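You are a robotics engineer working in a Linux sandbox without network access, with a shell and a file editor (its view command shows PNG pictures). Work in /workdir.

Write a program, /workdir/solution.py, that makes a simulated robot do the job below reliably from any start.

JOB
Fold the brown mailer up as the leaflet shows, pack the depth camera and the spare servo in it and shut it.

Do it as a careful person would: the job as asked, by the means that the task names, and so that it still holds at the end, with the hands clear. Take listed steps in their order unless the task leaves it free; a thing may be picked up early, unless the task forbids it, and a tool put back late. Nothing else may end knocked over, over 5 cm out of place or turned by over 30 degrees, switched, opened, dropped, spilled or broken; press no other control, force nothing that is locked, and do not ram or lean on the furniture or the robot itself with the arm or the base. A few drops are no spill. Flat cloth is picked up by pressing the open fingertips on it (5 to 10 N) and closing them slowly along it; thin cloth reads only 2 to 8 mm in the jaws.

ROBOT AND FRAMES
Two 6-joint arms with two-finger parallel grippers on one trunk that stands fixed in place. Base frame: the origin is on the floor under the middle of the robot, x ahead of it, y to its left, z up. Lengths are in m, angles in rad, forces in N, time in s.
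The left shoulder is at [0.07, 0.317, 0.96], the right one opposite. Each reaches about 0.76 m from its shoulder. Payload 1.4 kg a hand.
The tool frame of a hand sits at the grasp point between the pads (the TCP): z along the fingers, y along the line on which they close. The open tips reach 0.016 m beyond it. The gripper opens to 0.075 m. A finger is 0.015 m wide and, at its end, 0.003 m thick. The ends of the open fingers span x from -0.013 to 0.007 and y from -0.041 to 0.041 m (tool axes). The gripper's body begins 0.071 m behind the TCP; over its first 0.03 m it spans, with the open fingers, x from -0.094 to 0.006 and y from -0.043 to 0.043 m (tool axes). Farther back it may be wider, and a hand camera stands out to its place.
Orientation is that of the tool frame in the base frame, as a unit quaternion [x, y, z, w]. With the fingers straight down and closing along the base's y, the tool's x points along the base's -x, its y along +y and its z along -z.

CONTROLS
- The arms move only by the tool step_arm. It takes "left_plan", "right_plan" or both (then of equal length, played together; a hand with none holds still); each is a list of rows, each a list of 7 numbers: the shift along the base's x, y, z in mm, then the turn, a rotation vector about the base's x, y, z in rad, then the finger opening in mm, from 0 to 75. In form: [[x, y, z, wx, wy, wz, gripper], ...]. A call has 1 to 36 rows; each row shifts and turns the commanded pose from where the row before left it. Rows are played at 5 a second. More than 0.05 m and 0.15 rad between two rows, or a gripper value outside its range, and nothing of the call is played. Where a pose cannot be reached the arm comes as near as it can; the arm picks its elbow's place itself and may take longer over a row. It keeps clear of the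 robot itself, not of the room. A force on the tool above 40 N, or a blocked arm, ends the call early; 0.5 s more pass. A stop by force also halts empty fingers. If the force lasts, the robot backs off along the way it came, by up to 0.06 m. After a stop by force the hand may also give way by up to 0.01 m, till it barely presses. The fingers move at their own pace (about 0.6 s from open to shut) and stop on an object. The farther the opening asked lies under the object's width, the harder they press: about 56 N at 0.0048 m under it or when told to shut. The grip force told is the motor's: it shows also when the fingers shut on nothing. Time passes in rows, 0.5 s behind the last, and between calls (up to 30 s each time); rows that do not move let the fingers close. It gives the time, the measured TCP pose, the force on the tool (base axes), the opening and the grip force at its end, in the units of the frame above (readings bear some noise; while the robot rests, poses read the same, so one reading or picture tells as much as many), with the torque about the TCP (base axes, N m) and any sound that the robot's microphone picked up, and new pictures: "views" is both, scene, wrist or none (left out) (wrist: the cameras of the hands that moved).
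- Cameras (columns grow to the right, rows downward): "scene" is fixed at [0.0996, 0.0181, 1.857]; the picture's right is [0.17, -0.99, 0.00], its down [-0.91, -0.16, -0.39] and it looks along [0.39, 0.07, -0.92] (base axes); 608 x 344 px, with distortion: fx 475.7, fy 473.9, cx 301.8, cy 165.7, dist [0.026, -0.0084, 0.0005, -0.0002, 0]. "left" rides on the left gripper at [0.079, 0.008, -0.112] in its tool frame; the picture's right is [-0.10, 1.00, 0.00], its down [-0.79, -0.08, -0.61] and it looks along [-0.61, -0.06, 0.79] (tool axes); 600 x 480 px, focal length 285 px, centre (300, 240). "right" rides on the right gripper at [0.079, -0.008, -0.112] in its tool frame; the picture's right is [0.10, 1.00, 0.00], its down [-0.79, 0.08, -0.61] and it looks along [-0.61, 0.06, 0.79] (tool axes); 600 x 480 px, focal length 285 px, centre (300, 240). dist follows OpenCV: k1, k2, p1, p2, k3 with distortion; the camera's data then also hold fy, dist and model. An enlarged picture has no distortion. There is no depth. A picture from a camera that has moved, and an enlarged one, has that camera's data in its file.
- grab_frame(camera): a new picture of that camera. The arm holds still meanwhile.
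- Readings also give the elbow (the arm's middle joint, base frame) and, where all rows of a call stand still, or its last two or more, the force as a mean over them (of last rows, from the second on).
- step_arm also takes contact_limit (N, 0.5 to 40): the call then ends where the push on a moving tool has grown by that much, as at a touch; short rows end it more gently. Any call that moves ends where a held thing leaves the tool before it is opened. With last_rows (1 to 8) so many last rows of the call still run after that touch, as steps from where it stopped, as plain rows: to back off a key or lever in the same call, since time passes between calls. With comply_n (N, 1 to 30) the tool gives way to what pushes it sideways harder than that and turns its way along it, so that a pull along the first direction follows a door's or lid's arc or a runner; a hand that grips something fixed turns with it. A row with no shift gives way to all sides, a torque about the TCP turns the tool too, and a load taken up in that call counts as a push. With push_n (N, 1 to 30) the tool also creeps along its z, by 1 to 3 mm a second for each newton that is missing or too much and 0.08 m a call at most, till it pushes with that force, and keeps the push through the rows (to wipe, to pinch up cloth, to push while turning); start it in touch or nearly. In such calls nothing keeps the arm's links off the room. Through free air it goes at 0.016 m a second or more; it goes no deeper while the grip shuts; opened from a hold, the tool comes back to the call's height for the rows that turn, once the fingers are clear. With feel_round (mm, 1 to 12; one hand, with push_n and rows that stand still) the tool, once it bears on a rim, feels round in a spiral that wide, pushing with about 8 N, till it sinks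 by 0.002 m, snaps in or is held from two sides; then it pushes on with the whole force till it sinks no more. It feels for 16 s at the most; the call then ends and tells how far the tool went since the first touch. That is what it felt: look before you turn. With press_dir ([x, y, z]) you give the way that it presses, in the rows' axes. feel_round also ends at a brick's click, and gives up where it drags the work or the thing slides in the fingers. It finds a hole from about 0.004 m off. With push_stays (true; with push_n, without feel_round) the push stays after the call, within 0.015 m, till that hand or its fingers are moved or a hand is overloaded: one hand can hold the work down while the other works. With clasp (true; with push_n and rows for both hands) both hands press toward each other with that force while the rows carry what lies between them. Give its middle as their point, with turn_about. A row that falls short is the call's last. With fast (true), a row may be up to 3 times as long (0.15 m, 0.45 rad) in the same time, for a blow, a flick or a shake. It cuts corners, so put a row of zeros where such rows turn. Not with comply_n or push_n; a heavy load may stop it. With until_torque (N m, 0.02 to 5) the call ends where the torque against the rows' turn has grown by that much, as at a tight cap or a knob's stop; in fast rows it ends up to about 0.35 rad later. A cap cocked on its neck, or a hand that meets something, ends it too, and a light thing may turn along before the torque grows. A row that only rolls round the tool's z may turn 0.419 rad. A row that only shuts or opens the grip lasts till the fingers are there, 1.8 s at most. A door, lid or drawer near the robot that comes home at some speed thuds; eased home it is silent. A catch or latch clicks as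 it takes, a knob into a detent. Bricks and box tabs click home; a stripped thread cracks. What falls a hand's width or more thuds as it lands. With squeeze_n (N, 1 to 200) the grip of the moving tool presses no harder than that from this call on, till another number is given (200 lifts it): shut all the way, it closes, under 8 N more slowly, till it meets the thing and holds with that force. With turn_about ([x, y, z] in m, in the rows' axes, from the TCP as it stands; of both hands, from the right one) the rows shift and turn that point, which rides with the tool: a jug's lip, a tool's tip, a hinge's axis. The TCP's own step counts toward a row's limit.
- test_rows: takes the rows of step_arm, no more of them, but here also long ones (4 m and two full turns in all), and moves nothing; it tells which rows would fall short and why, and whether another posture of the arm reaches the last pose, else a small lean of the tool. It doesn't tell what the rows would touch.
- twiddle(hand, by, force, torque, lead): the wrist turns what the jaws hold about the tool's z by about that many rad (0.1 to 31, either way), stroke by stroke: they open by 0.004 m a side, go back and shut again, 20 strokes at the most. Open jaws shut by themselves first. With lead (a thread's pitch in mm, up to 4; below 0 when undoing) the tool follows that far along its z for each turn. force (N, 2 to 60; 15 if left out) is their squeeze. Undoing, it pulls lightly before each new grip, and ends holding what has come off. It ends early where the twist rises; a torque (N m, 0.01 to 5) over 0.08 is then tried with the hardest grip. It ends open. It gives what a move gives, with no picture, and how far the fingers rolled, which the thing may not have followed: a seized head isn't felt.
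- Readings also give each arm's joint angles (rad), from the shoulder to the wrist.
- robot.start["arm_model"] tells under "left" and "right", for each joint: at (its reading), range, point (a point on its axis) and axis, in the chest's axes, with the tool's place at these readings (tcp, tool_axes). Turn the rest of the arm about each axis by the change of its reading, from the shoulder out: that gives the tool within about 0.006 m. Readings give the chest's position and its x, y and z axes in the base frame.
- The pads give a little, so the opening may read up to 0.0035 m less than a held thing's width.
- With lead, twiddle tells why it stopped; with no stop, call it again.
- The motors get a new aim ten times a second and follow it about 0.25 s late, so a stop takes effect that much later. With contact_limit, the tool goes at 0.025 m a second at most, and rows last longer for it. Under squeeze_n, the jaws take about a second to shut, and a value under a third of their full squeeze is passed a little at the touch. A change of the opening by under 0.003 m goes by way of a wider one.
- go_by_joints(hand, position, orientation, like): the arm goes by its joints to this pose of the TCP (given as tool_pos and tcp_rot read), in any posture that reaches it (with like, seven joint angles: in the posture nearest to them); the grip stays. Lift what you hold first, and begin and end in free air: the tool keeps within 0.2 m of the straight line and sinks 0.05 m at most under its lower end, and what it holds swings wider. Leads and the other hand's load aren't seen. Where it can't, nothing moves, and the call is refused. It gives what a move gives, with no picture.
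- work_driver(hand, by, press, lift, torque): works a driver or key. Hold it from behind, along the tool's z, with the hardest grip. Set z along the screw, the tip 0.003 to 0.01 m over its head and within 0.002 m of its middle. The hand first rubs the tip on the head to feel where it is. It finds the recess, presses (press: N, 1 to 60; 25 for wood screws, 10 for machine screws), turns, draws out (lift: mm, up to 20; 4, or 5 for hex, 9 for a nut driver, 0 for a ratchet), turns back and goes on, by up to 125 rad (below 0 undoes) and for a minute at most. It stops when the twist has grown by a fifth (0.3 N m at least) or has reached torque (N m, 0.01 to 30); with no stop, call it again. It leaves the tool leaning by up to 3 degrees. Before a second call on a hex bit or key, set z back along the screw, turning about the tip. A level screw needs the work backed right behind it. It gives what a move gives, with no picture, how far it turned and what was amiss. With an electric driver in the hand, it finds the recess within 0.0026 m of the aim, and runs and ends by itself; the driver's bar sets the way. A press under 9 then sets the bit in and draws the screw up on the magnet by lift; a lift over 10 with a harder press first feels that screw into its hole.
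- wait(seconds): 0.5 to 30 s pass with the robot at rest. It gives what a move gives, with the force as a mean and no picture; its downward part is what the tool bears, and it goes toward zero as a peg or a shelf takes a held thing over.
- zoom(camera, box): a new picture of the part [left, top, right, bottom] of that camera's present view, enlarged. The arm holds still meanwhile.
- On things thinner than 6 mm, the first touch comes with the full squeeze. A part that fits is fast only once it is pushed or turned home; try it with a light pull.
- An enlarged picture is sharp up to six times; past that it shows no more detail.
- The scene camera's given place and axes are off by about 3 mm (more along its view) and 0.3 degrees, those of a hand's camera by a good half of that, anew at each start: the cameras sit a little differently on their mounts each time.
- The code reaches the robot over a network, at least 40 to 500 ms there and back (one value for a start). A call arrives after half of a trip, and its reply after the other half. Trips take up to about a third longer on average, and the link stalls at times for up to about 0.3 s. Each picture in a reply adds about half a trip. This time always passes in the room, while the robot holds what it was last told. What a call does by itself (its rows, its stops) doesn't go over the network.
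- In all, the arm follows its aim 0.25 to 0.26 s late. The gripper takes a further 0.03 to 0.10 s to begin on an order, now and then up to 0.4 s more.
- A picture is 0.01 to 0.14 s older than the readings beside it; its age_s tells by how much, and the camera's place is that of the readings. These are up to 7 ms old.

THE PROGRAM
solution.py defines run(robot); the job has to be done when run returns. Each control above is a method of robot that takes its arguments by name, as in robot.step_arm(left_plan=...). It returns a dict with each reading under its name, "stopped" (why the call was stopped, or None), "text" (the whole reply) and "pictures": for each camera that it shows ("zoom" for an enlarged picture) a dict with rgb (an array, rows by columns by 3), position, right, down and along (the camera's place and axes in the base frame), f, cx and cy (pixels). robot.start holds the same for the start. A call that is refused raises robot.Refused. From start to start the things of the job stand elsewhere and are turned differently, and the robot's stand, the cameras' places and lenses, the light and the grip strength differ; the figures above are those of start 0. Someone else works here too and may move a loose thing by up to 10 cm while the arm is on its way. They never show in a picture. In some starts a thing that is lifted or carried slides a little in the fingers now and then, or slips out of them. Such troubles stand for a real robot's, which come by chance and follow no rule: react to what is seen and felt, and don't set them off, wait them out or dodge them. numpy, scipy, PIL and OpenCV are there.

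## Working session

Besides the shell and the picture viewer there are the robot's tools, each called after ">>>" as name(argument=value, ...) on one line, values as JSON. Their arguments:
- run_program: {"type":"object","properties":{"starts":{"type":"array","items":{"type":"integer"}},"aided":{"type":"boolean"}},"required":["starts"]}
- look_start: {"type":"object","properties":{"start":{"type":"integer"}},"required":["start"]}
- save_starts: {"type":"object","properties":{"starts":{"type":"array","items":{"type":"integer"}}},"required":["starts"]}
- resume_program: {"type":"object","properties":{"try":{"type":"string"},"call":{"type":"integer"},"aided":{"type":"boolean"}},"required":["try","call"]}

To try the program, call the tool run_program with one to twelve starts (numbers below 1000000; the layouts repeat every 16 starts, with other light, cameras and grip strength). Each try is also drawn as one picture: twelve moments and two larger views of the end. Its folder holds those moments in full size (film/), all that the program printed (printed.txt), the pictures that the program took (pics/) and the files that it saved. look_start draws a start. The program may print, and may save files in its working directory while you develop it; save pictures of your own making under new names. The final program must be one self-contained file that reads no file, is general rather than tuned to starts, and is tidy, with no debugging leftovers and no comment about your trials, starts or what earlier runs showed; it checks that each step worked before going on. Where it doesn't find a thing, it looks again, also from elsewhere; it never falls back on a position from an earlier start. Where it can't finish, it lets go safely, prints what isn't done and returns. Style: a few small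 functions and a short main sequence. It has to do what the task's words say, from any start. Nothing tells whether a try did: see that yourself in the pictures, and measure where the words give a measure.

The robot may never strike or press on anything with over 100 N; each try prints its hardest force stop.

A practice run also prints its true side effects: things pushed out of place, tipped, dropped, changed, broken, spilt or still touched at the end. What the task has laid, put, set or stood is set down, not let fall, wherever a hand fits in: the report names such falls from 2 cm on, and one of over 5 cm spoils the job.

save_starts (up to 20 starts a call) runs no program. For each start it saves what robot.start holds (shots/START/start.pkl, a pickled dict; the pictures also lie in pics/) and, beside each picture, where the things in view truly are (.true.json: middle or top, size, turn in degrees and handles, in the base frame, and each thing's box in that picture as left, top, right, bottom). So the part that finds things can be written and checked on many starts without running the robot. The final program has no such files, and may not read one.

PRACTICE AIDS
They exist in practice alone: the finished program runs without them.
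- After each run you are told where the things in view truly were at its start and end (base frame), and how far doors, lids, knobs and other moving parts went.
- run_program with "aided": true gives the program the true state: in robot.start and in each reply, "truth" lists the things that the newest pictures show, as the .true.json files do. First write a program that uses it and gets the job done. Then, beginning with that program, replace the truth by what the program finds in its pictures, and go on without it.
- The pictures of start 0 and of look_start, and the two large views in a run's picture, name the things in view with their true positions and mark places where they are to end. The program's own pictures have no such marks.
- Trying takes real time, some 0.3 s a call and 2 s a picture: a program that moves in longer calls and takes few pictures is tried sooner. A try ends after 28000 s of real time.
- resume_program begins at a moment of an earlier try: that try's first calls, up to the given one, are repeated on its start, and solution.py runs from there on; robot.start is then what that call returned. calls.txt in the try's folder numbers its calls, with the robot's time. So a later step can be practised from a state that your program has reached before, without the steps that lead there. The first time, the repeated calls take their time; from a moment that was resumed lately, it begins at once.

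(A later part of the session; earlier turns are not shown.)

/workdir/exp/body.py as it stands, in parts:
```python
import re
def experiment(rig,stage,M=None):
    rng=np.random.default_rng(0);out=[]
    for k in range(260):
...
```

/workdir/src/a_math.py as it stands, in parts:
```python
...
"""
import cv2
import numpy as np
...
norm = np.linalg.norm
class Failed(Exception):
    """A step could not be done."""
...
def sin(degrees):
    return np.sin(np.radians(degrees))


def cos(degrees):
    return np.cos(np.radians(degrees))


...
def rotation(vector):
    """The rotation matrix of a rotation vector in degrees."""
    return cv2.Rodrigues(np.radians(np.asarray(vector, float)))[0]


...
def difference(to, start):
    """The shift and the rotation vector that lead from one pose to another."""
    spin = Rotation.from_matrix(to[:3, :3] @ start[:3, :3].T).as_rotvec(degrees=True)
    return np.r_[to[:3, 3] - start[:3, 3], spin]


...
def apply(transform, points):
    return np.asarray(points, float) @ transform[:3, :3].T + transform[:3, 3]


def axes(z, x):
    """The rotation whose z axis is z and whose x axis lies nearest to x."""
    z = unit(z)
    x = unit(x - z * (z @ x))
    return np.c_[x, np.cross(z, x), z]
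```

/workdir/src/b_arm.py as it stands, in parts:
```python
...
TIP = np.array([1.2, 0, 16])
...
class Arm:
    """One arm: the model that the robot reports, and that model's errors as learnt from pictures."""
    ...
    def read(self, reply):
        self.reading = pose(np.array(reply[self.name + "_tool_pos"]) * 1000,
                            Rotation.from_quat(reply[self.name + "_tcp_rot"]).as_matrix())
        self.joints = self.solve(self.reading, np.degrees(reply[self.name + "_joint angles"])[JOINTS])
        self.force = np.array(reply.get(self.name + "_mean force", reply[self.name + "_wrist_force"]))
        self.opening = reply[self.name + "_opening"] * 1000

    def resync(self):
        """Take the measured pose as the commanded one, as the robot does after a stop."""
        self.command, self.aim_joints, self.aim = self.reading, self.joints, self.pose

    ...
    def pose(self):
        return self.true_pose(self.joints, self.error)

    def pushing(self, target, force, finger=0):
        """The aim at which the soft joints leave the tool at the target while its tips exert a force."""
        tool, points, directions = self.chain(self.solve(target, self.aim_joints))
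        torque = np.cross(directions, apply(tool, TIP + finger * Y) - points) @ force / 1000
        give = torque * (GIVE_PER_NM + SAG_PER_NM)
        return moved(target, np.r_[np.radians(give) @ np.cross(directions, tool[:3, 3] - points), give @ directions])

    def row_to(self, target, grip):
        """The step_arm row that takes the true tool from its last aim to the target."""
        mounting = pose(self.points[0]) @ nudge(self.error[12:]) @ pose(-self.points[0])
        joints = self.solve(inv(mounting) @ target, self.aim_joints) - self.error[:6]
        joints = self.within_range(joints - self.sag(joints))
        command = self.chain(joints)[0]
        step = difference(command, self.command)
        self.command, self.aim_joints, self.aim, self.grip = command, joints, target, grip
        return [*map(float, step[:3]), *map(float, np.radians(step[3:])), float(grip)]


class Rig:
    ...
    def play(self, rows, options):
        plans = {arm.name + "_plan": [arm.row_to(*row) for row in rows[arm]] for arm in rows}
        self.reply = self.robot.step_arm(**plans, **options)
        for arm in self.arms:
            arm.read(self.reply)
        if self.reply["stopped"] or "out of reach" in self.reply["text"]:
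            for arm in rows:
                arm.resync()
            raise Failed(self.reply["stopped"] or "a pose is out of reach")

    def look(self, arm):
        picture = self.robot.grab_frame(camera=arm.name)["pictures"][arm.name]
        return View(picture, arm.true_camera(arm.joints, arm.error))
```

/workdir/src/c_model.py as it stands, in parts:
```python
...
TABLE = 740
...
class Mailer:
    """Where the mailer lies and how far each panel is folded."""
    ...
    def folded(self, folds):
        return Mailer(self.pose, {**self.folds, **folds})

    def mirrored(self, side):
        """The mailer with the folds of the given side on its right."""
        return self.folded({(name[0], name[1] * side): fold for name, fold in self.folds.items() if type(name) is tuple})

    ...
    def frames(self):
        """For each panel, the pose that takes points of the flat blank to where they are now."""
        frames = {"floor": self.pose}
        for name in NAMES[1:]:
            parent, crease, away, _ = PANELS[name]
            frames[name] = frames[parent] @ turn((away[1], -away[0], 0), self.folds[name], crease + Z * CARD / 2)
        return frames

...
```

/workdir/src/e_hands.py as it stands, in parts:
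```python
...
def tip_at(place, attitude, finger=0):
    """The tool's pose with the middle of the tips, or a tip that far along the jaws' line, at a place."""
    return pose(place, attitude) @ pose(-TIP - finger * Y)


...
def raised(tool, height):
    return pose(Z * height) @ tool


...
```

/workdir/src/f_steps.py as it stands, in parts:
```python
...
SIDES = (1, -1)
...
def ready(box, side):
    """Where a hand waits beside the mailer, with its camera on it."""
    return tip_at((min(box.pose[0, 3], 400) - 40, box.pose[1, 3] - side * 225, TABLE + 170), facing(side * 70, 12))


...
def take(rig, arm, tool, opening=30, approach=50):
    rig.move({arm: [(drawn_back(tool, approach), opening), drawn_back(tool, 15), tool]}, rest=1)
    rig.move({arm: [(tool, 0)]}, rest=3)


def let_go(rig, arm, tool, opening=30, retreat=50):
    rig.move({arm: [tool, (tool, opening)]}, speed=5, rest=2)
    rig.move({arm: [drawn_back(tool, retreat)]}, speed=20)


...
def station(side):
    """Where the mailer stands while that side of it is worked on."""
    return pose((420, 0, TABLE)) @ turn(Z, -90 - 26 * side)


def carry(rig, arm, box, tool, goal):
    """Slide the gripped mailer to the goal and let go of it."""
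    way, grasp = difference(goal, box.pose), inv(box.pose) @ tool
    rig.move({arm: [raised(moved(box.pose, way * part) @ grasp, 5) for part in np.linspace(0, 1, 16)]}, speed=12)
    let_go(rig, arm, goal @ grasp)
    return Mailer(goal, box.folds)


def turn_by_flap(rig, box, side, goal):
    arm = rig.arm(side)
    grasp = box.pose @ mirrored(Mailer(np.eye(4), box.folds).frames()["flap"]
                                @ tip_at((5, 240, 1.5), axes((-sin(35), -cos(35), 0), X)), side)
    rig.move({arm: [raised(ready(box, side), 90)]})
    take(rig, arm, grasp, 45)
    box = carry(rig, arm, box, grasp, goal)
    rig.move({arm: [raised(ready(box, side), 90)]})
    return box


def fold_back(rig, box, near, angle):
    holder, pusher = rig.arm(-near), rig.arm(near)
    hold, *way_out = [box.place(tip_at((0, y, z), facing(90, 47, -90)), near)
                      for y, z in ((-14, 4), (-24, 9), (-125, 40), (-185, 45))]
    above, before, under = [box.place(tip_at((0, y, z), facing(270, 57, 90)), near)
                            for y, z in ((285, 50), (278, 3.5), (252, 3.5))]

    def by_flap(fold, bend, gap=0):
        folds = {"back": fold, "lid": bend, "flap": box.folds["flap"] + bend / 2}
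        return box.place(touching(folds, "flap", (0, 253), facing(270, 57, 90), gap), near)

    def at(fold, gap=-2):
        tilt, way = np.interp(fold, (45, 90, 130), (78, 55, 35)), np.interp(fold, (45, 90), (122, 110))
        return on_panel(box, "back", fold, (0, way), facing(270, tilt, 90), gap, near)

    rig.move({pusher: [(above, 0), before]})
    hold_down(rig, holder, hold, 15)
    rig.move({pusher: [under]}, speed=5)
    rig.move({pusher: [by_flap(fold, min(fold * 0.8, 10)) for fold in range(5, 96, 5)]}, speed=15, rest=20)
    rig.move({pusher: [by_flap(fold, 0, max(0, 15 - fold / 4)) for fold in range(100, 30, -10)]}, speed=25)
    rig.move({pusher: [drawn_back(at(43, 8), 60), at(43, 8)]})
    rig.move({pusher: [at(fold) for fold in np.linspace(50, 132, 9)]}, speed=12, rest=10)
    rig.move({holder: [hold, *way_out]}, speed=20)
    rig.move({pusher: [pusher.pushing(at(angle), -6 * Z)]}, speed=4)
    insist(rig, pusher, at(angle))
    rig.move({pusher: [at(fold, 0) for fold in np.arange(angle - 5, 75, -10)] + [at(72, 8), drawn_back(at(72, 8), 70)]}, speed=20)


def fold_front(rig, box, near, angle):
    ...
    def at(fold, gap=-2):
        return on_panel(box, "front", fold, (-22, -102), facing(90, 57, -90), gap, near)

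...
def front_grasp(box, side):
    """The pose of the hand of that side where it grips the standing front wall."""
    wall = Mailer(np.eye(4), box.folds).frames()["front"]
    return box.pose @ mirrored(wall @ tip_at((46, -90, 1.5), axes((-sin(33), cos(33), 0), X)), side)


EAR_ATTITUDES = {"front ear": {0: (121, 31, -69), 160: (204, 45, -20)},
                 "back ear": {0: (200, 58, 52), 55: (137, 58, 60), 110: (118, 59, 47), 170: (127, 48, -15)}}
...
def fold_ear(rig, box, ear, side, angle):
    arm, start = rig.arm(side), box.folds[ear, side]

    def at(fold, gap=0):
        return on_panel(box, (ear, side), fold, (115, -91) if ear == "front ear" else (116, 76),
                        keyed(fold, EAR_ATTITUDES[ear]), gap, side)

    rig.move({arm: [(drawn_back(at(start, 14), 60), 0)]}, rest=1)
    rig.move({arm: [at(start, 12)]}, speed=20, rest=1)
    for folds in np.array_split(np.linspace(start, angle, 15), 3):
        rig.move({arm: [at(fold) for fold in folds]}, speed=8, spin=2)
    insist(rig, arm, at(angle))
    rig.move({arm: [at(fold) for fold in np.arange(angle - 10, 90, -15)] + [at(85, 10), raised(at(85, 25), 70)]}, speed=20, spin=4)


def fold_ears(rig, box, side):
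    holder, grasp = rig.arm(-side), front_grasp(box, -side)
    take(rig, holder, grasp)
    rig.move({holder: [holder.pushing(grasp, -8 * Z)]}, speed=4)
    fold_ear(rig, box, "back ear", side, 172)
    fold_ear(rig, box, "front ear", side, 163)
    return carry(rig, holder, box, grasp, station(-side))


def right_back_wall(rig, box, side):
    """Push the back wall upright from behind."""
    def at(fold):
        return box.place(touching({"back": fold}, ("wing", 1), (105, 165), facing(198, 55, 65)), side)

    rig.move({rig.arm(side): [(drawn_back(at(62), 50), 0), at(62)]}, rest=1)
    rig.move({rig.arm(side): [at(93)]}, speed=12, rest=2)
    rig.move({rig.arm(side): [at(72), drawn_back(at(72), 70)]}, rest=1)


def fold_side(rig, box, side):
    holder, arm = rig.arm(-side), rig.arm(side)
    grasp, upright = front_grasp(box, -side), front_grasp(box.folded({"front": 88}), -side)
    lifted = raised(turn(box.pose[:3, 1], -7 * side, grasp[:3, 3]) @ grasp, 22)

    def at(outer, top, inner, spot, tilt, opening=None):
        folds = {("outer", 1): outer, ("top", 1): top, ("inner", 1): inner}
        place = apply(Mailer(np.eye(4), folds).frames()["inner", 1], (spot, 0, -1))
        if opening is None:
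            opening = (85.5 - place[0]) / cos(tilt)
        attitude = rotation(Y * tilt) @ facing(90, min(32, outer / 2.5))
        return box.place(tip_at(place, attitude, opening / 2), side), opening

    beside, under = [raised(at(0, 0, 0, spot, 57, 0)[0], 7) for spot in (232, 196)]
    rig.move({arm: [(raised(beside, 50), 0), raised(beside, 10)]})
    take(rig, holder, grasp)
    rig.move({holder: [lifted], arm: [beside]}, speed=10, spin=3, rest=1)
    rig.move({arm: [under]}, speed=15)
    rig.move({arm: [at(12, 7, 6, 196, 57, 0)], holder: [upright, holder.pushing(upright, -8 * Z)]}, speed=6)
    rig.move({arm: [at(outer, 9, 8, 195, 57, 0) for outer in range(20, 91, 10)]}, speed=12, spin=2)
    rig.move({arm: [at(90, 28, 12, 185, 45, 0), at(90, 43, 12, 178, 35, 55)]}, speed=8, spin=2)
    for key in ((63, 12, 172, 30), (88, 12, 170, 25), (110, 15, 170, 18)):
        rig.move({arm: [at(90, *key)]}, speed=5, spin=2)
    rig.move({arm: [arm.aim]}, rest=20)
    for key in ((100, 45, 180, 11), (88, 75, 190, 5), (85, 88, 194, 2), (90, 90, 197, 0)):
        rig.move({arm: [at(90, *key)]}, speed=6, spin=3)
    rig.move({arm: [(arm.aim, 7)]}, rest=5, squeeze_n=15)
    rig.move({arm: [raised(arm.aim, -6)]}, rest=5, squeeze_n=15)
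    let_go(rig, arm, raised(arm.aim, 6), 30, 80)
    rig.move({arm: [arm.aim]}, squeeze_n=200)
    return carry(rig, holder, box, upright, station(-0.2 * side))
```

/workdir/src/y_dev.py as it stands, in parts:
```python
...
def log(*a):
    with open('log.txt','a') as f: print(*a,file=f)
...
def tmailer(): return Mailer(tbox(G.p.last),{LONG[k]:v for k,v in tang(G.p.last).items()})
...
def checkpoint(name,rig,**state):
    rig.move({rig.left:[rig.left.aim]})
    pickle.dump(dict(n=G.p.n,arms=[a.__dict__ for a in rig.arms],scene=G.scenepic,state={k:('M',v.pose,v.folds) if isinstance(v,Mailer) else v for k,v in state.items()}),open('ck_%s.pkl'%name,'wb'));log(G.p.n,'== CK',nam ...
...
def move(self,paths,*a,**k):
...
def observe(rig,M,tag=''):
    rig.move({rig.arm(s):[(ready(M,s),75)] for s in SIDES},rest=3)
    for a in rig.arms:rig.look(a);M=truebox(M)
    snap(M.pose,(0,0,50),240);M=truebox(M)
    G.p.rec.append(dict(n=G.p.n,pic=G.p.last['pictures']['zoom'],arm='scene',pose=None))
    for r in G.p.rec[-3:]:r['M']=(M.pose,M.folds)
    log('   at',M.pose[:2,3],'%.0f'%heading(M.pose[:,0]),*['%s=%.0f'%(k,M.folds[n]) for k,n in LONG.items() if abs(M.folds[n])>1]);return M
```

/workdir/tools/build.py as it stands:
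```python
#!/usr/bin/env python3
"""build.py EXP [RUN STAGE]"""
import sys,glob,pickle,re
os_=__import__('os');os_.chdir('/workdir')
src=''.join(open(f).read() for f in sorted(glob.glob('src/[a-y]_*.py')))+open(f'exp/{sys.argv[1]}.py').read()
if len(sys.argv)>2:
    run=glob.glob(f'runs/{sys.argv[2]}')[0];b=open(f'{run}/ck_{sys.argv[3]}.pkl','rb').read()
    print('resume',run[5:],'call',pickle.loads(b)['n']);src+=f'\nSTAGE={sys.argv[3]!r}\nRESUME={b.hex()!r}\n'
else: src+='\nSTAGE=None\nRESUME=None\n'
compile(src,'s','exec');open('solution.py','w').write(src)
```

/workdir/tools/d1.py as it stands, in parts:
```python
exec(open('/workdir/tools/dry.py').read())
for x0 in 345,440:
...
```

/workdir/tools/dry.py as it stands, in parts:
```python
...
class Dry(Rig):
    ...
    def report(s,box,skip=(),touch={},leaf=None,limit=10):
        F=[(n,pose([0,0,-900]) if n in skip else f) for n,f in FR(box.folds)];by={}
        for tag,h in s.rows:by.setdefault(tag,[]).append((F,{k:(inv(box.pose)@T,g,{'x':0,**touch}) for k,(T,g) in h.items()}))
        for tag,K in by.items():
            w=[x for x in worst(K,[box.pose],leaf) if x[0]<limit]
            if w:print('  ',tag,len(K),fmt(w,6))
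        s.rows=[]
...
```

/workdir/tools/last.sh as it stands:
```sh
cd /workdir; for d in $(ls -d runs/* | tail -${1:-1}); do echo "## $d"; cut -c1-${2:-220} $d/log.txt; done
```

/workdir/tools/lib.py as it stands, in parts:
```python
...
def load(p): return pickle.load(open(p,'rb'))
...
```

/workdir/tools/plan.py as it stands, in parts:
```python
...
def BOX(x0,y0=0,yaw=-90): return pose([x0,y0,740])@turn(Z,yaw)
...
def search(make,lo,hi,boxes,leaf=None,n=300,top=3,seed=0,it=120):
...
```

>>> resume_program(try="035_start11", call=220, aided=true)

```text
start 11: the program ran to its end; ended at 482 s after 14 calls; force stops 1, the hardest at 45 N; side effects: mailer front is still touched; mailer right side is still touched; mailer right inner is still touched; picture: runs/036_start11/film.png
truly, at the start (base frame, m): brown mailer middle [0.416, -0.017, 0.741], turned -96.0 degrees; depth camera middle [0.358, -0.314, 0.749], turned -64.0 degrees; brown mailer inside top [0.42, -0.017, 0.743], turned -96.0 degrees; spare servo middle [0.383, 0.296, 0.75], turned 124.0 degrees; brown mailer left front ear middle [0.347, 0.094, 0.741], turned to -0.0 degrees (shut 90.0, open 0.0); brown mailer left outer wall middle [0.429, 0.097, 0.741], turned to -0.0 degrees (shut 90.0, open 0.0); brown mailer front wall middle [0.335, -0.008, 0.741], turned to 0.0 degrees (shut 90.0, open 0.0); brown mailer left wall top middle [0.432, 0.13, 0.741], turned to -0.0 degrees (shut 90.0, open 0.0); brown mailer left inner wall middle [0.436, 0.163, 0.741], turned to -0.0 degrees (shut 90.0, open 0.0); brown mailer right front ear middle [0.325, -0.11, 0.741], turned to -0.0 degrees (shut 90.0, open 0.0); brown mailer left back ear middle [0.508, 0.076, 0.741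], turned to 0.0 degrees (shut 90.0, open 0.0); brown mailer right outer wall middle [0.404, -0.13, 0.741], turned to -0.0 degrees (shut 90.0, open 0.0); brown mailer right wall top middle [0.4, -0.164, 0.741], turned to -0.0 degrees (shut 90.0, open 0.0); brown mailer back wall middle [0.498, -0.026, 0.741], turned to -0.0 degrees (shut 90.0, open 0.0); brown mailer right inner wall middle [0.397, -0.196, 0.741], turned to -0.0 degrees (shut 90.0, open 0.0); brown mailer right back ear middle [0.485, -0.127, 0.741], turned to 0.0 degrees (shut 90.0, open 0.0)
truly, at the end (base frame, m): brown mailer middle [0.434, 0.001, 0.741], turned -93.0 degrees; depth camera middle [0.357, -0.277, 0.749], turned -65.0 degrees; brown mailer inside top [0.438, 0.001, 0.743], turned -93.0 degrees; spare servo middle [0.392, 0.273, 0.75], turned 124.0 degrees; brown mailer right wall top middle [0.429, -0.076, 0.803], turned to 72.4 degrees (shut 90.0, open 0.0); brown mailer right inner wall middle [0.431, -0.044, 0.808], turned to 7.6 degrees (shut 90.0, open 0.0); brown mailer left front ear middle [0.407, 0.08, 0.772], turned to 96.3 degrees (shut 90.0, open 0.0); brown mailer right outer wall middle [0.429, -0.081, 0.772], turned to 92.6 degrees (shut 90.0, open 0.0); brown mailer right back ear middle [0.466, -0.075, 0.774], turned to 105.0 degrees (shut 90.0, open 0.0); brown mailer right front ear middle [0.393, -0.062, 0.772], turned to 132.0 degrees (shut 90.0, open 0.0); brown mailer front wall middle [0.38, 0.004, 0.772], turned to 84.9 degrees (shut 90.0, open 0.0); brown mailer right lid wing middle [0.502, -0.098, 0.85], turned to 1.4 degrees (shut 90.0, open 0.0); brown mailer left outer wall middle [0.44, 0.115, 0.742], turned to 0.7 degrees (shut 90.0, open 0.0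); brown mailer left back ear middle [0.474, 0.076, 0.775], turned to 95.9 degrees (shut 90.0, open 0.0); brown mailer back wall middle [0.491, -0.002, 0.771], turned to 78.0 degrees (shut 90.0, open 0.0); brown mailer lid middle [0.508, -0.003, 0.85], turned to 0.5 degrees (shut 90.0, open 0.0)
truly, parts that move: brown mailer left front ear turns from 90 (shut) to 0 (open) degrees: -0 at the start, -0 to 96.4 on the way, 96.3 at the end; brown mailer left outer wall turns from 90 (shut) to 0 (open) degrees: -0 at the start, -0 to 3.1 on the way, 0.7 at the end; brown mailer front wall turns from 90 (shut) to 0 (open) degrees: 0 at the start, 0 to 87.2 on the way, 84.9 at the end; brown mailer left wall top turns from 90 (shut) to 0 (open) degrees: -0 at the start, -0 to 1.1 on the way, 1.1 at the end; brown mailer left inner wall turns from 90 (shut) to 0 (open) degrees: -0 at the start, -0 to 0.8 on the way, 0.8 at the end; brown mailer right front ear turns from 90 (shut) to 0 (open) degrees: -0 at the start, -0 to 161.3 on the way, 132 at the end; brown mailer left back ear turns from 90 (shut) to 0 (open) degrees: 0 at the start, 0 to 96 on the way, 95.9 at the end; brown mailer right outer wall turns from 90 (shut) to 0 (open) degrees: -0 at the start, -0 to 94.1 on the way, 92.6 at the end
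EXC
```

```bash
cd /workdir && tools/last.sh 1 160 | grep -v "take"
```

```text
## runs/036_start11
221 fold_sid r(233 -5 16) B=79 F=80 LB=96 LF=96 RB=95 RF=97 Rw=2
224 fold_sid l(-53 -57 59)g2.6 r(229 -2 7) d(3 -3 1) tilt9 F=73 Lo=3
225 fold_sid r(191 -5 7) tilt9
226 fold_sid r(187 -10 31) l(-49 -55 38)F(-2 -2 12)g2.6 d(0 7 0) tilt1 F=87 Lo=1 Ri=6 Ro=13 Rt=7
227 fold_sid r(69 -12 107) tilt1 Ri=9 Ro=91 Rt=11
228 fold_sid r(69 -3 77)g54.7 Ri=12 Rt=39
229 fold_sid r(66 0 72)F(7 -5 9)g31.9 F=85 RF=105 Ri=10 Rt=52
230 fold_sid r(63 5 69)F(12 -8 20)g31.8 RB=109 RF=148 Ro=94 Rt=54
231 fold_sid r(65 4 64)F(9 -10 24)g27.4 d(-2 4 1) RB=113 RF=159 Rt=62
232 fold_sid r(65 4 64)F(9 -10 25)g27.4 Ri=8
233 fold_sid r(65 4 58)F(9 -14 36)g27.4 d(-2 3 1) RB=114 RF=161 Rt=70
234 !! stopped in row 2 (right hand): the force on the tool passed its limit at 45 N (the readings are from after the stop); the commanded pose is now the measu
hs}, options)
    ~~~~~~~~~^^^^^^^^^^^^^^^^^^^^^^^^^^^^^^^^^^^^^^^^^^^^^^^^^^^^^^^^^^^^^^
  File "solution.py", line 780, in play
    ok=_play(self,rows,options)
  File "solution.py", line 235, in play
    raise Failed(self.reply["stopped"] or "a pose is out of reach")
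<run_path>.Failed: stopped in row 2 (right hand): the force on the tool passed its limit at 45 N (the readings are from after the stop); the commanded pose is n

end t=482
```

```bash
cd /workdir && python3 - <<'EOF'
s=open('src/f_steps.py').read()
s=s.replace('((63, 12, 172, 30), (88, 12, 170, 25), (110, 15, 170, 18))','((63, 12, 172, 35, 55), (88, 12, 170, 35, 42), (110, 15, 170, 28))').replace('(100, 45, 180, 11)','(100, 45, 180, 15)').replace('{"front": 88}','{"front": 92}')
s=s.replace('''    rig.move({arm: [at(90, 28, 12''','''    box = Mailer(pose((apply(holder.pose, TIP) - apply(upright, TIP)) * (1, 1, 0)) @ box.pose, box.folds)
    log(difference(tmailer().pose, box.pose))
    rig.move({arm: [at(90, 28, 12''')
open('src/f_steps.py','w').write(s)
EOF
python3 tools/build.py e9 035_start11 up
```

```text
resume 035_start11 call 220
```

>>> resume_program(try="035_start11", call=220, aided=true)

```text
start 11: the program ran to its end; ended at 529 s after 41 calls; force stops 0; side effects: mailer front is still touched; mailer left side is still touched; mailer left inner is still touched; mailer right inner is still touched; picture: runs/037_start11/film.png
truly, at the start (base frame, m): brown mailer middle [0.416, -0.017, 0.741], turned -96.0 degrees; depth camera middle [0.358, -0.314, 0.749], turned -64.0 degrees; brown mailer inside top [0.42, -0.017, 0.743], turned -96.0 degrees; spare servo middle [0.383, 0.296, 0.75], turned 124.0 degrees; brown mailer left front ear middle [0.347, 0.094, 0.741], turned to -0.0 degrees (shut 90.0, open 0.0); brown mailer left outer wall middle [0.429, 0.097, 0.741], turned to -0.0 degrees (shut 90.0, open 0.0); brown mailer front wall middle [0.335, -0.008, 0.741], turned to 0.0 degrees (shut 90.0, open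 0.0); brown mailer left wall top middle [0.432, 0.13, 0.741], turned to -0.0 degrees (shut 90.0, open 0.0); brown mailer left inner wall middle [0.436, 0.163, 0.741], turned to -0.0 degrees (shut 90.0, open 0.0); brown mailer right front ear middle [0.325, -0.11, 0.741], turned to -0.0 degrees (shut 90.0, open 0.0); brown mailer left back ear middle [0.508, 0.076, 0.741], turned to 0.0 degrees (shut 90.0, open 0.0); brown mailer right outer wall middle [0.404, -0.13, 0.741], turned to -0.0 degrees (shut 90.0, open 0.0); brown mailer right wall top middle [0.4, -0.164, 0.741], turned to -0.0 degrees (shut 90.0, open 0.0); brown mailer back wall middle [0.498, -0.026, 0.741], turned to -0.0 degrees (shut 90.0, open 0.0); brown mailer right inner wall middle [0.397, -0.196, 0.741], turned to -0.0 degrees (shut 90.0, open 0.0); brown mailer right back ear middle [0.485, -0.127, 0.741], turned to 0.0 degrees (shut 90.0, open 0.0)
truly, at the end (base frame, m): brown mailer middle [0.438, 0.009, 0.743], turned -85.0 degrees; depth camera middle [0.357, -0.277, 0.749], turned -65.0 degrees; brown mailer inside top [0.442, 0.01, 0.744], turned -85.0 degrees; spare servo middle [0.387, 0.236, 0.75], turned 123.0 degrees; brown mailer left wall top middle [0.434, 0.086, 0.805], turned to 66.1 degrees (shut 90.0, open 0.0); brown mailer left outer wall middle [0.433, 0.091, 0.774], turned to 92.6 degrees (shut 90.0, open 0.0); brown mailer left inner wall middle [0.436, 0.058, 0.792], turned to 50.1 degrees (shut 90.0, open 0.0); brown mailer right front ear middle [0.413, -0.073, 0.776], turned to 89.6 degrees (shut 90.0, open 0.0); brown mailer left front ear middle [0.399, 0.078, 0.776], turned to 111.1 degrees (shut 90.0, open 0.0); brown mailer left back ear middle [0.47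, 0.087, 0.775], turned to 103.1 degrees (shut 90.0, open 0.0); brown mailer front wall middle [0.384, 0.005, 0.774], turned to 82.0 degrees (shut 90.0, open 0.0); brown mailer right inner wall middle [0.448, -0.083, 0.808], turned to 63.6 degrees (shut 90.0, open 0.0); brown mailer right outer wall middle [0.447, -0.093, 0.767], turned to 51.2 degrees (shut 90.0, open 0.0); brown mailer right wall top middle [0.45, -0.111, 0.794], turned to 44.5 degrees (shut 90.0, open 0.0); brown mailer left lid wing middle [0.51, 0.11, 0.849], turned to 0.2 degrees (shut 90.0, open 0.0); brown mailer right back ear middle [0.482, -0.068, 0.775], turned to 88.6 degrees (shut 90.0, open 0.0)
truly, parts that move: brown mailer left front ear turns from 90 (shut) to 0 (open) degrees: -0 at the start, -0 to 112 on the way, 111.1 at the end; brown mailer left outer wall turns from 90 (shut) to 0 (open) degrees: -0 at the start, -0 to 92.8 on the way, 92.6 at the end; brown mailer front wall turns from 90 (shut) to 0 (open) degrees: 0 at the start, 0 to 90.8 on the way, 82 at the end; brown mailer left wall top turns from 90 (shut) to 0 (open) degrees: -0 at the start, -0 to 66.1 on the way, 66.1 at the end; brown mailer left inner wall turns from 90 (shut) to 0 (open) degrees: -0 at the start, -0 to 50.1 on the way, 50.1 at the end; brown mailer right front ear turns from 90 (shut) to 0 (open) degrees: -0 at the start, -0 to 100.9 on the way, 89.6 at the end; brown mailer left back ear turns from 90 (shut) to 0 (open) degrees: 0 at the start, 0 to 103.2 on the way, 103.1 at the end; brown mailer right outer wall turns from 90 (shut) to 0 (open) degrees: -0 at the start, -0 to 90.7 on the way, 51.2 at the end
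EXC
```

```bash
cd /workdir && tools/last.sh 1 160 | grep -v "take"
```

```text
## runs/037_start11
221 fold_sid r(233 -5 15) B=79 F=80 LB=96 LF=96 RB=95 RF=97 Rw=2
224 fold_sid l(-52 -57 58)g2.6 r(229 -3 7) d(3 -1 1) tilt9 F=73 Lo=3
225 fold_sid r(193 -8 7) tilt9
226 fold_sid r(187 -12 31) l(-50 -52 38)F(1 2 11)g2.6 d(1 7 0) tilt1 F=91 Lo=1 Ri=6 Ro=13 Rt=7
227 fold_sid r(69 -13 107) tilt1 Ri=9 Ro=91 Rt=10
[ 0.9 -3.7  0.   0.   0.   0. ]
228 fold_sid r(70 1 77)g54.7 Ri=12 Rt=38
229 fold_sid r(72 1 64)g54.8 Rt=54
230 fold_sid r(67 1 55)g42.0 Ri=15 Rt=72
231 fold_sid r(69 3 50)F(7 -5 7)g28.8 d(-2 1 0) RB=98 RF=98 Ri=42 Rt=77
232 fold_sid r(69 3 50)F(6 -4 8)g28.7
233 fold_sid r(68 3 42)F(5 -3 7)g28.7 RB=96 RF=101 Ri=61
234 fold_sid r(70 4 31)g22.6 RB=94 RF=97 Ri=86 Rt=73
235 fold_sid r(73 3 24)g16.6 RB=89 RF=91 Ri=100 Ro=89 Rt=71
236 fold_sid r(76 3 23)F(3 -3 8)g11.6 RF=90 Ri=106
237 fold_sid r(77 1 20)g9.1 B=80 Ri=111 Rt=69
238 fold_sid r(78 2 18)F(3 -3 13)g9.1
239 let_go r(75 0 18)g30.1 Ri=100 Rt=64
240 let_go r(74 -43 84)g30.1 B=79 Ri=64 Ro=52 Rt=44
241 fold_sid r(77 -45 83)g30.1
242 carry l(-46 -51 44)g2.6 d(-5 -9 10) tilt2 B=77
243 let_go l(-46 -51 42)g29.6 F=81
244 let_go l(-70 -50 80)g29.6 d(-2 1 -2)
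245 observe r(224 -64 170) l(-225 -48 169)
248 snap
   at [416.   1.] -88 flap=17 B=77 F=81 LB=96 LF=96 Rw=1 RB=89 RF=90 Ro=52 Rt=44 Ri=63
249 == CK side1 t=504
250 fold_sid l(-234 -3 18)
253 fold_sid r(52 -56 59)g2.6 l(-228 4 13)F(2 -3 6) d(-2 -5 0) tilt10 F=72
254 fold_sid l(-191 -2 13) tilt10
255 fold_sid l(-183 -14 32) r(49 -58 43)F(1 -5 16)g2.8 d(-6 24 2) tilt3 B=76 F=82 Li=7 Lo=13 Lt=8
256 fold_sid l(-66 -20 109) tilt2 B=74 LF=103 Li=9 Lo=92 Lt=10
[5.6 6.  0.  0.  0.  3. ]
257 fold_sid l(-70 3 79)g55.3 tilt2 LB=98 LF=106 Li=12 Lt=35
258 fold_sid l(-71 2 65)g55.4 tilt2 Lt=52
259 fold_sid l(-66 2 58)F(-3 -3 6)g42.5 tilt2 LF=104 Li=21 Lt=63
260 fold_sid l(-67 2 52)F(-8 -4 9)g29.2 d(1 2 0) tilt1 LB=103 LF=112 Li=50 Lt=66
261 !! stopped in row 2 (left hand): the held thing left the tool; the commanded pose is now the measured one
self.play({arm: rows[arm][first:first + 36] for arm in paths}, options)
    ~~~~~~~~~^^^^^^^^^^^^^^^^^^^^^^^^^^^^^^^^^^^^^^^^^^^^^^^^^^^^^^^^^^^^^^
  File "solution.py", line 782, in play
    ok=_play(self,rows,options)
  File "solution.py", line 235, in play
    raise Failed(self.reply["stopped"] or "a pose is out of reach")
<run_path>.Failed: stopped in row 2 (left hand): the held thing left the tool; the commanded pose is now the measured one

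end t=529
```

```bash
cd /workdir && python3 - <<'EOF'
s=open('src/b_arm.py').read()
a=s.index('        if self.reply["stopped"] or');b=s.index('    def look')
s=s[:a]+'''        if self.reply["stopped"] or "out of reach" in self.reply["text"]:
            for arm in rows:
                arm.resync()
            if "left the tool" not in self.reply["text"]:
                raise Failed(self.reply["stopped"] or "a pose is out of reach")
            done = max(int(re.search(r"row (\\d+)", self.reply["text"])[1]) - 2, 0)
            self.move({arm: rows[arm][done:] for arm in rows}, **options)

'''+s[b:]
open('src/b_arm.py','w').write(s)
s=open('src/a_math.py').read().replace('import cv2','import re\n\nimport cv2');open('src/a_math.py','w').write(s)
s=open('src/f_steps.py').read()
a=s.index('def right_back_wall');b=s.index('def fold_side')
s=s[:a]+s[b:]
a=s.index('def turn_by_flap');b=s.index('def fold_back')
s=s[:a]+'''def lid_grasp(box, side):
    """The pose of the hand of that side where it grips the standing lid."""
    lid = Mailer(np.eye(4), box.folds).frames()["lid"]
    return box.pose @ mirrored(lid @ tip_at((56, 186, 1.5), axes((-sin(48), -cos(48), 0), X)), side)


def turn_by_lid(rig, box, side, goal):
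    arm, grasp = rig.arm(side), lid_grasp(box, side)
    rig.move({arm: [raised(ready(box, side), 60)]})
    take(rig, arm, grasp, 50, 70)
    box = carry(rig, arm, box, grasp, goal)
    let_go(rig, arm, lid_grasp(box, side), 50, 70)
    return box


'''+s[b:]
s=s.replace('''    let_go(rig, arm, goal @ grasp)
''','''    rig.move({arm: [goal @ grasp]}, speed=5)
''').replace(' and let go of it.','.')
s=s.replace('''def fold_ears(rig, box, side):
    holder, grasp = rig.arm(-side), front_grasp(box, -side)
    take(rig, holder, grasp)
    rig.move({holder: [holder.pushing(grasp, -8 * Z)]}, speed=4)
    fold_ear(rig, box, "back ear"''','''def fold_ears(rig, box, side, goal):
    holder = rig.arm(-side)
    take(rig, holder, front_grasp(box, -side))
    box = box.folded({"front": 84})
    grasp = front_grasp(box, -side)
    rig.move({holder: [grasp, holder.pushing(grasp, -8 * Z)]}, speed=4, spin=2)
    fold_ear(rig, box.folded({"back": 85}), "back ear"''').replace('''    return carry(rig, holder, box, grasp, station(-side))''','''    box = carry(rig, holder, box, grasp, goal).folded({"front": 92})
    let_go(rig, holder, front_grasp(box, -side))
    return box''').replace('at(start, 14), 60','at(start, 18), 60').replace('at(start, 12)','at(start, 16)')
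s=s.replace('''front_grasp(box, -side), front_grasp(box.folded({"front": 92}), -side)''','''lid_grasp(box, -side), lid_grasp(box.folded({"back": 92, "lid": 5}), -side)''')
s=s.replace('-7 * side, grasp[:3, 3]) @ grasp, 22','-7 * side, box.pose[:3, 3]) @ grasp, 28').replace('''    take(rig, holder, grasp)
    rig.move({holder: [lifted]''','''    take(rig, holder, grasp, 50, 70)
    rig.move({holder: [lifted]''').replace('holder.pushing(upright, -8 * Z)','raised(upright, -2)').replace('min(32, outer / 2.5)','min(37, outer / 2.2)')
a=s.index('    box = Mailer(pose((apply(holder.pose');b=s.index('    log(diff')
s=s[:a]+s[b:]
s=s.replace('''    return carry(rig, holder, box, upright, station(-0.2 * side))''','''    box = carry(rig, holder, box, upright, station(-0.2 * side))
    let_go(rig, holder, holder.aim, 50, 70)
    return box''')
open('src/f_steps.py','w').write(s)
EOF
cat > exp/e9.py <<'EOF'
def chain(rig,stage,M,steps):
    names=list(steps)
    for n in names[names.index(stage)+1:]:
        M=observe(rig,steps[n](M) or M);checkpoint(n,rig,M=M)
def experiment(rig,stage,M=None):
    chain(rig,stage,M,dict(p2=0,B=lambda M:fold_back(rig,M,1,148),F=lambda M:fold_front(rig,M,1,163),S=lambda M:turn_by_lid(rig,M,1,station(1)),
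      e1=lambda M:fold_ears(rig,M,1,station(-1)),e2=lambda M:fold_ears(rig,M,-1,station(.2)),s1=lambda M:fold_side(rig,M,1),s2=lambda M:fold_side(rig,M,-1)))
EOF
cat > tools/d2.py <<'EOF'
exec(open('/workdir/tools/dry.py').read())
log=lambda *a:0;tmailer=lambda:b
for x0 in 345,440:
  b=Mailer(BOX(x0,70,-170),{'front':92,'back':86,'flap':17});r=Dry(b);turn_by_lid(r,b,1,station(1));r.rows=[x for x in r.rows if x[0][:4] in('take','turn')];r.report(b,leaf=215,limit=13,touch={'lid':70,'flap':70,('wing',1):70})
E={(e,s):96 for e in EAR_ATTITUDES for s in SIDES}
b=Mailer(station(.2),{'front':91,'back':75,'flap':17,**E});r=Dry(b);print()
fold_side(r,b,1);r.rows=[x for x in r.rows if x[0][:4] in('fold','take')];r.report(b.folded({'back':92,'lid':5}),skip=[(k,1) for k in('outer','top','inner')]+list(E)+[('wing',-1)],touch={'lid':70,'flap':70},leaf=145,limit=15)
EOF
python3 tools/d2.py;python3 tools/build.py e9 019_start11 p2
```

```text
   take:30 11 Lreach@6=-22 Lj4@6=-15 Lleaf@5=0
   take:31 4 Lreach@0=-9 Lj4@0=-4 Lleaf@0=0
   fold_side:181 4 Lreach@2=-10 Lj4@3=-9 Lleaf@0=0 Rtable@2=12
   fold_side:182 3 Lreach@0=-10 Lj4@0=-9 Lleaf@0=0 Rtable@0=12
   fold_side:183 11 Lreach@0=-3 Lleaf@0=0 Lj4@0=0 Rtable@0=14
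   fold_side:188 9 R(wing,1)@8=5 Rlid@8=13
   fold_side:189 21 R(wing,1)@1=5 Rlid@0=13
   fold_side:191 11 R(wing,1)@3=2 Rflap@2=3 Rlid@2=3 Rfront@10=6
   fold_side:192 6 R(wing,1)@0=5 Rfront@0=6 Rlid@0=7
   fold_side:193 6 Rfront@0=2 R(wing,1)@0=5 Rlid@0=7 Rfloor@0=9
resume 019_start11 call 98
```

```bash
cd /workdir && sed -i 's/(88, 75, 190, 5), (85, 88, 194, 2), (90, 90, 197, 0)/(88, 75, 184, 5), (85, 88, 186, 2), (90, 90, 188, 0)/; s/{"back": 92, "lid": 5}/{"back": 91, "lid": 3}/; s/(spot, 0, -1))/(spot, -3, -1))/;s/min(37, outer/min(36, outer/' src/f_steps.py; cat > tools/d2.py <<'EOF'
exec(open('/workdir/tools/dry.py').read())
log=lambda *a:0;tmailer=lambda:b
E={(e,s):96 for e in EAR_ATTITUDES for s in SIDES}
for B in BOX(385,0,-90),BOX(385,40,-90),BOX(395,50,-92):
 b=Mailer(B,{'front':91,'back':75,'flap':17,**E});r=Dry(b);print()
 fold_side(r,b,1);r.rows=[x for x in r.rows if x[0][:4] in('fold','take')];r.report(b.folded({'back':91,'lid':3,'flap':0}),skip=[(k,1) for k in('outer','top','inner')]+list(E)+[('wing',-1)],touch={'lid':70,'flap':70},leaf=175,limit=10)
EOF
python3 tools/d2.py
```

```text
   take:30 10 Lj4@5=6 Lreach@5=7
   fold_side:188 9 R(wing,1)@8=10
   fold_side:189 21 R(wing,1)@0=10
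   fold_side:191 11 R(wing,1)@3=9 Rfront@10=10
   fold_side:192 6 Rfront@0=10 R(wing,1)@0=10
   fold_side:193 6 Rfront@0=6 R(wing,1)@0=10

   take:30 10 Lj4@5=0 Lreach@5=7
   fold_side:188 9 R(wing,1)@8=10
   fold_side:189 21 R(wing,1)@0=10
   fold_side:191 11 R(wing,1)@3=9 Rfront@10=10
   fold_side:192 6 Rfront@0=10 R(wing,1)@0=10
   fold_side:193 6 Rfront@0=6 R(wing,1)@0=10

   take:30 11 Lj4@6=-12 Lreach@6=-3 Lleaf@6=9
   fold_side:181 4 Lj4@2=5 Lreach@2=10
   fold_side:182 3 Lj4@0=5 Lreach@0=10
   fold_side:188 9 R(wing,1)@8=10
   fold_side:189 21 R(wing,1)@1=10
   fold_side:191 11 R(wing,1)@3=9 Rfront@10=10
   fold_side:192 6 Rfront@0=10 R(wing,1)@0=10
   fold_side:193 6 Rfront@0=6 R(wing,1)@0=10
```

```bash
cd /workdir && python3 - <<'EOF'
s=open('src/f_steps.py').read()
s=s.replace('pose((420, 0, TABLE))','pose((420 if side else 385, 0, TABLE))').replace('''    box = carry(rig, holder, box, upright, station(-0.2 * side))
    let_go(rig, holder, holder.aim, 50, 70)
    return box''','''    let_go(rig, holder, upright, 50, 70)''')
open('src/f_steps.py','w').write(s)
EOF
sed -i 's/station(.2)/station(0)/' exp/e9.py; python3 tools/build.py e9 019_start11 p2
```

```text
resume 019_start11 call 98
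```

>>> resume_program(try="019_start11", call=98, aided=true)

```text
start 11: the program ran to its end; ended at 438 s after 113 calls; force stops 0; side effects: none; picture: runs/038_start11/film.png
truly, at the start (base frame, m): brown mailer middle [0.416, -0.017, 0.741], turned -96.0 degrees; depth camera middle [0.358, -0.314, 0.749], turned -64.0 degrees; brown mailer inside top [0.42, -0.017, 0.743], turned -96.0 degrees; spare servo middle [0.383, 0.296, 0.75], turned 124.0 degrees; brown mailer left front ear middle [0.347, 0.094, 0.741], turned to -0.0 degrees (shut 90.0, open 0.0); brown mailer left outer wall middle [0.429, 0.097, 0.741], turned to -0.0 degrees (shut 90.0, open 0.0); brown mailer front wall middle [0.335, -0.008, 0.741], turned to 0.0 degrees (shut 90.0, open 0.0); brown mailer left wall top middle [0.432, 0.13, 0.741], turned to -0.0 degrees (shut 90.0, open 0.0); brown mailer left inner wall middle [0.436, 0.163, 0.741], turned to -0.0 degrees (shut 90.0, open 0.0); brown mailer right front ear middle [0.325, -0.11, 0.741], turned to -0.0 degrees (shut 90.0, open 0.0); brown mailer left back ear middle [0.508, 0.076, 0.741], turned to 0.0 degrees (shut 90.0, open 0.0); brown mailer right outer wall middle [0.404, -0.13, 0.741], turned to -0.0 degrees (shut 90.0, open 0.0); brown mailer right wall top middle [0.4, -0.164, 0.741], turned to -0.0 degrees (shut 90.0, open 0.0); brown mailer back wall middle [0.498, -0.026, 0.741], turned to -0.0 degrees (shut 90.0, open 0.0); brown mailer right inner wall middle [0.397, -0.196, 0.741], turned to -0.0 degrees (shut 90.0, open 0.0); brown mailer right back ear middle [0.485, -0.127, 0.741], turned to 0.0 degrees (shut 90.0, open 0.0)
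truly, at the end (base frame, m): brown mailer middle [0.397, 0.006, 0.741], turned -91.0 degrees; depth camera middle [0.358, -0.314, 0.749], turned -64.0 degrees; brown mailer inside top [0.401, 0.006, 0.743], turned -91.0 degrees; spare servo middle [0.393, 0.273, 0.75], turned 124.0 degrees; brown mailer right inner wall middle [0.395, -0.175, 0.742], turned to -0.0 degrees (shut 90.0, open 0.0); brown mailer right wall top middle [0.395, -0.142, 0.742], turned to 0.0 degrees (shut 90.0, open 0.0); brown mailer right outer wall middle [0.396, -0.108, 0.742], turned to 0.4 degrees (shut 90.0, open 0.0); brown mailer right front ear middle [0.366, -0.072, 0.772], turned to 94.7 degrees (shut 90.0, open 0.0); brown mailer right back ear middle [0.436, -0.073, 0.776], turned to 95.0 degrees (shut 90.0, open 0.0); brown mailer right lid wing middle [0.483, -0.09, 0.847], turned to 0.4 degrees (shut 90.0, open 0.0); brown mailer left inner wall middle [0.4, 0.186, 0.742], turned to -0.1 degrees (shut 90.0, open 0.0); brown mailer left wall top middle [0.399, 0.153, 0.742], turned to 0.0 degrees (shut 90.0, open 0.0); brown mailer left lid wing middle [0.485, 0.099, 0.847], turned to 0.2 degrees (shut 90.0, open 0.0); brown mailer left front ear middle [0.368, 0.083, 0.772], turned to 96.6 degrees (shut 90.0, open 0.0); brown mailer left outer wall middle [0.399, 0.12, 0.742], turned to 0.4 degrees (shut 90.0, open 0.0); brown mailer left back ear middle [0.438, 0.083, 0.776], turned to 94.7 degrees (shut 90.0, open 0.0)
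truly, parts that move: brown mailer left front ear turns from 90 (shut) to 0 (open) degrees: -0 at the start, -64 to 166.4 on the way, 96.6 at the end; brown mailer left outer wall turns from 90 (shut) to 0 (open) degrees: -0 at the start, -0 to 0.8 on the way, 0.4 at the end; brown mailer front wall turns from 90 (shut) to 0 (open) degrees: 0 at the start, 0 to 156.8 on the way, 86.9 at the end; brown mailer left wall top turns from 90 (shut) to 0 (open) degrees: -0 at the start, -0.2 to 0.1 on the way, 0 at the end; brown mailer left inner wall turns from 90 (shut) to 0 (open) degrees: -0 at the start, -0.1 to -0 on the way, -0.1 at the end; brown mailer right front ear turns from 90 (shut) to 0 (open) degrees: -0 at the start, -64 to 162 on the way, 94.7 at the end; brown mailer left back ear turns from 90 (shut) to 0 (open) degrees: 0 at the start, -26.4 to 161.9 on the way, 94.7 at the end; brown mailer right outer wall turns from 90 (shut) to 0 (open) degrees: -0 at the start, -1.2 to 0.8 on the way, 0.4 at the end
EXC
```

```bash
cd /workdir && tools/last.sh 1 160 | grep "=\|!!\|^\[\|Error\|Failed"
```

```text
99 fold_bac r(4 278 7) F=15 flap=17
104 fold_bac r(3 -1 196) B=93 flap=24 lid=10
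105 fold_bac r(-2 204 135)F(6 -3 2) B=47 flap=19 lid=1
107 fold_bac r(0 9 49)F(6 3 3) B=131
109 fold_bac r(2 3 36)F(3 6 14) B=141 LB=-7 RB=-6
110 insist r(1 2 34)F(-2 5 14) B=145 LB=-16 RB=-16
111 insist r(1 1 32)F(-2 3 12) B=146 LB=-21 RB=-21
112 insist r(1 1 31)F(0 1 10) B=148 LB=-26 RB=-26
113 fold_bac r(-2 145 86) B=86 LB=-11 RB=-11
   at [371.  86.] -167 flap=19 B=86 F=15 LB=-11 RB=-11
118 == CK B t=219
122 fold_fro l(-22 -100 10)F(-0 -6 7) F=20
123 fold_fro l(-20 -78 41)F(-4 -6 -4) F=57
124 fold_fro l(-18 -35 43) F=110
125 fold_fro l(-18 -13 28)F(1 -11 11) d(-1 7 -4) B=84 F=143 LF=-15 RF=-15
126 insist l(-18 -12 25)F(-0 -10 11) F=147 LF=-27 RF=-27
127 insist l(-18 -10 23)F(0 -12 12) F=150 LF=-37 RF=-37
128 insist l(-19 -9 18)F(-0 -3 11) F=157 LF=-64 RF=-64
129 fold_fro l(-9 -164 91) F=91 LF=-32 RF=-32
   at [374.  78.] -172 flap=19 B=84 F=91 LB=-11 LF=-32 RB=-11 RF=-32
135 == CK F t=254
138 take r(55 69 136)g2.2 d(1 -3 0) B=82 flap=3 lid=3
139 carry r(54 63 143)g2.2 d(47 88 54) tilt3 lid=0
140 carry r(52 65 137)g2.2 d(5 -7 1) tilt1 B=84
141 let_go r(54 64 136)g50.0 flap=11
   at [421.  -3.] -117 flap=11 B=84 F=90 LB=-11 LF=-32 RB=-11 RF=-32
147 == CK S t=273
149 take l(-48 -50 41)g2.6 d(0 -2 0) F=90
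150 fold_ear l(-48 -55 38)F(-1 -4 15)g2.6 F=84
153 fold_ear r(112 36 25) tilt1 B=88 RB=35
154 fold_ear r(71 18 31) B=82 RB=104
156 fold_ear r(44 44 30) B=69 RB=159
157 insist r(45 45 26) RB=161
160 fold_ear r(109 25 106) RB=95
163 fold_ear r(119 -46 41) RF=17
164 fold_ear r(94 -22 41) RF=76
165 fold_ear r(44 -34 46) RF=153
166 insist r(50 -39 41) RF=160
167 insist r(49 -40 42) RF=162
169 fold_ear r(107 -22 117) RF=95
172 let_go l(-51 -58 41)g29.6 d(3 10 1) F=86
   at [431.   0.] -64 flap=11 B=69 F=86 LB=-10 LF=-32 RB=-11 RF=95
178 == CK e1 t=354
181 fold_ear r(48 -57 41)F(2 -0 17)g2.5 F=84
184 fold_ear l(-115 33 24) B=86 LB=34
185 fold_ear l(-73 16 29) B=82 LB=102
187 fold_ear l(-46 42 28) B=70 LB=159
188 insist l(-44 44 28) LB=162
190 insist l(-46 41 25) LB=160
191 fold_ear l(-110 22 105) LB=95
194 fold_ear l(-120 -48 40) LF=15
195 fold_ear l(-94 -24 40) LF=75
196 fold_ear l(-49 -35 43) LF=154
197 insist l(-46 -42 42) LF=163
198 insist l(-49 -44 40) LF=166
200 fold_ear l(-109 -23 115) LF=97
203 let_go r(52 -60 43)g29.5 d(-3 14 -2) F=87
204 let_go r(78 -56 82)g29.5 B=71
   at [397.   6.] -91 flap=11 B=71 F=87 LB=95 LF=97 RB=95 RF=95
209 == CK e2 t=434
    s.n+=1;r=getattr(s.robot,k)(**kw);s.last=r;s.time=r.get('time',s.time)
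end t=438
```

```bash
cd /workdir && tail -8 runs/038_start11/log.txt
```

```text
           ~~~~~~~~~~~~^^
Refused: row 7 steps farther than a row can; nothing moved

end t=438
```

```bash
cd /workdir && cat >> tools/dry.py <<'EOF'
def fromck(run,name):
    ck=load(glob.glob('/workdir/runs/%s*/ck_%s.pkl'%(run,name))[0]);M=Mailer(*ck['state']['M'][1:]);r=Dry(M)
    for a,d in zip(r.arms,ck['arms']):a.__dict__=d
    return r,M
_row=Arm.row_to
def row_to(s,*a):
    r=_row(s,*a)
    if norm(r[:3])>50 or norm(r[3:6])>.15 or not 0<=r[6]<=75:print('BIG',s.name,np.round(r,2).tolist(),s.aim_joints)
    return r
Arm.row_to=row_to
log=lambda *a:0
EOF
cat > /tmp/a.py <<'EOF'
exec(open('/workdir/tools/dry.py').read())
r,b=fromck('038','e2');tmailer=lambda:b;print(r.right.range.T);fold_side(r,b,1)
EOF
python3 /tmp/a.py; tail -3 runs/038_start11/calls.txt
```

```text
[[-148.  -88.    2.  -88.    2. -118.]
 [ 173.  118.  175.   88.  178.  118.]]
BIG left [20.22, -14.15, -0.34, -0.12, -0.17, -0.05, 50.0] [  9.   44.8  60.8  69.   38.2 -80. ]
BIG left [-3.72, -21.34, -16.76, 0.03, 0.2, -0.0, 50.0] [ 11.5  58.9  39.3  85.   37.9 -76.2]
208 433.2 s zoom
209 434.0 s step_arm
210 437.8 s step_arm
```

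```bash
cd /workdir && python3 - <<'EOF'
s=open('src/b_arm.py').read()
s=s.replace('''        command = self.chain(joints)[0]
        step = difference(command, self.command)
''','''        for _ in range(30):
            command = self.chain(joints)[0]
            step = difference(command, self.command)
            if norm(step[:3]) < 49 and norm(step[3:]) < 8.5:
                break
            joints = 0.8 * joints + 0.2 * self.aim_joints
''')
open('src/b_arm.py','w').write(s)
s=open('src/f_steps.py').read()
s=s.replace('''    lid = Mailer(np.eye(4), box.folds).frames()["lid"]
    return box.pose @ mirrored(lid @ tip_at((56, 186, 1.5), axes((-sin(48), -cos(48), 0), X)), side)''','''    lid = Mailer(np.eye(4), box.folds).frames()["lid"]
    lean = rotation(X * max(0, 82 - box.folds["back"] - box.folds["lid"]))
    return box.pose @ mirrored(lid @ tip_at((56, 186, 1.5), lean @ axes((-sin(48), -cos(48), 0), X)), side)''')
s=s.replace('''    box = carry(rig, holder, box, grasp, goal).folded({"front": 92})
''','''    box = box.folded({"front": 89})
    rig.move({holder: [holder.pushing(front_grasp(box, -side), -8 * Z)]}, speed=4, spin=2)
    box = carry(rig, holder, box, front_grasp(box, -side), goal)
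''')
open('src/f_steps.py','w').write(s)
EOF
sed -i 's/fold_front(rig,M,1,163)/fold_front(rig,M,1,157)/;s/fold_back(rig,M,1,148)/fold_back(rig,M,1,144)/' exp/e9.py; python3 /tmp/a.py; python3 tools/build.py e9 038_start11 e2
```

```text
[[-148.  -88.    2.  -88.    2. -118.]
 [ 173.  118.  175.   88.  178.  118.]]
resume 038_start11 call 209
```

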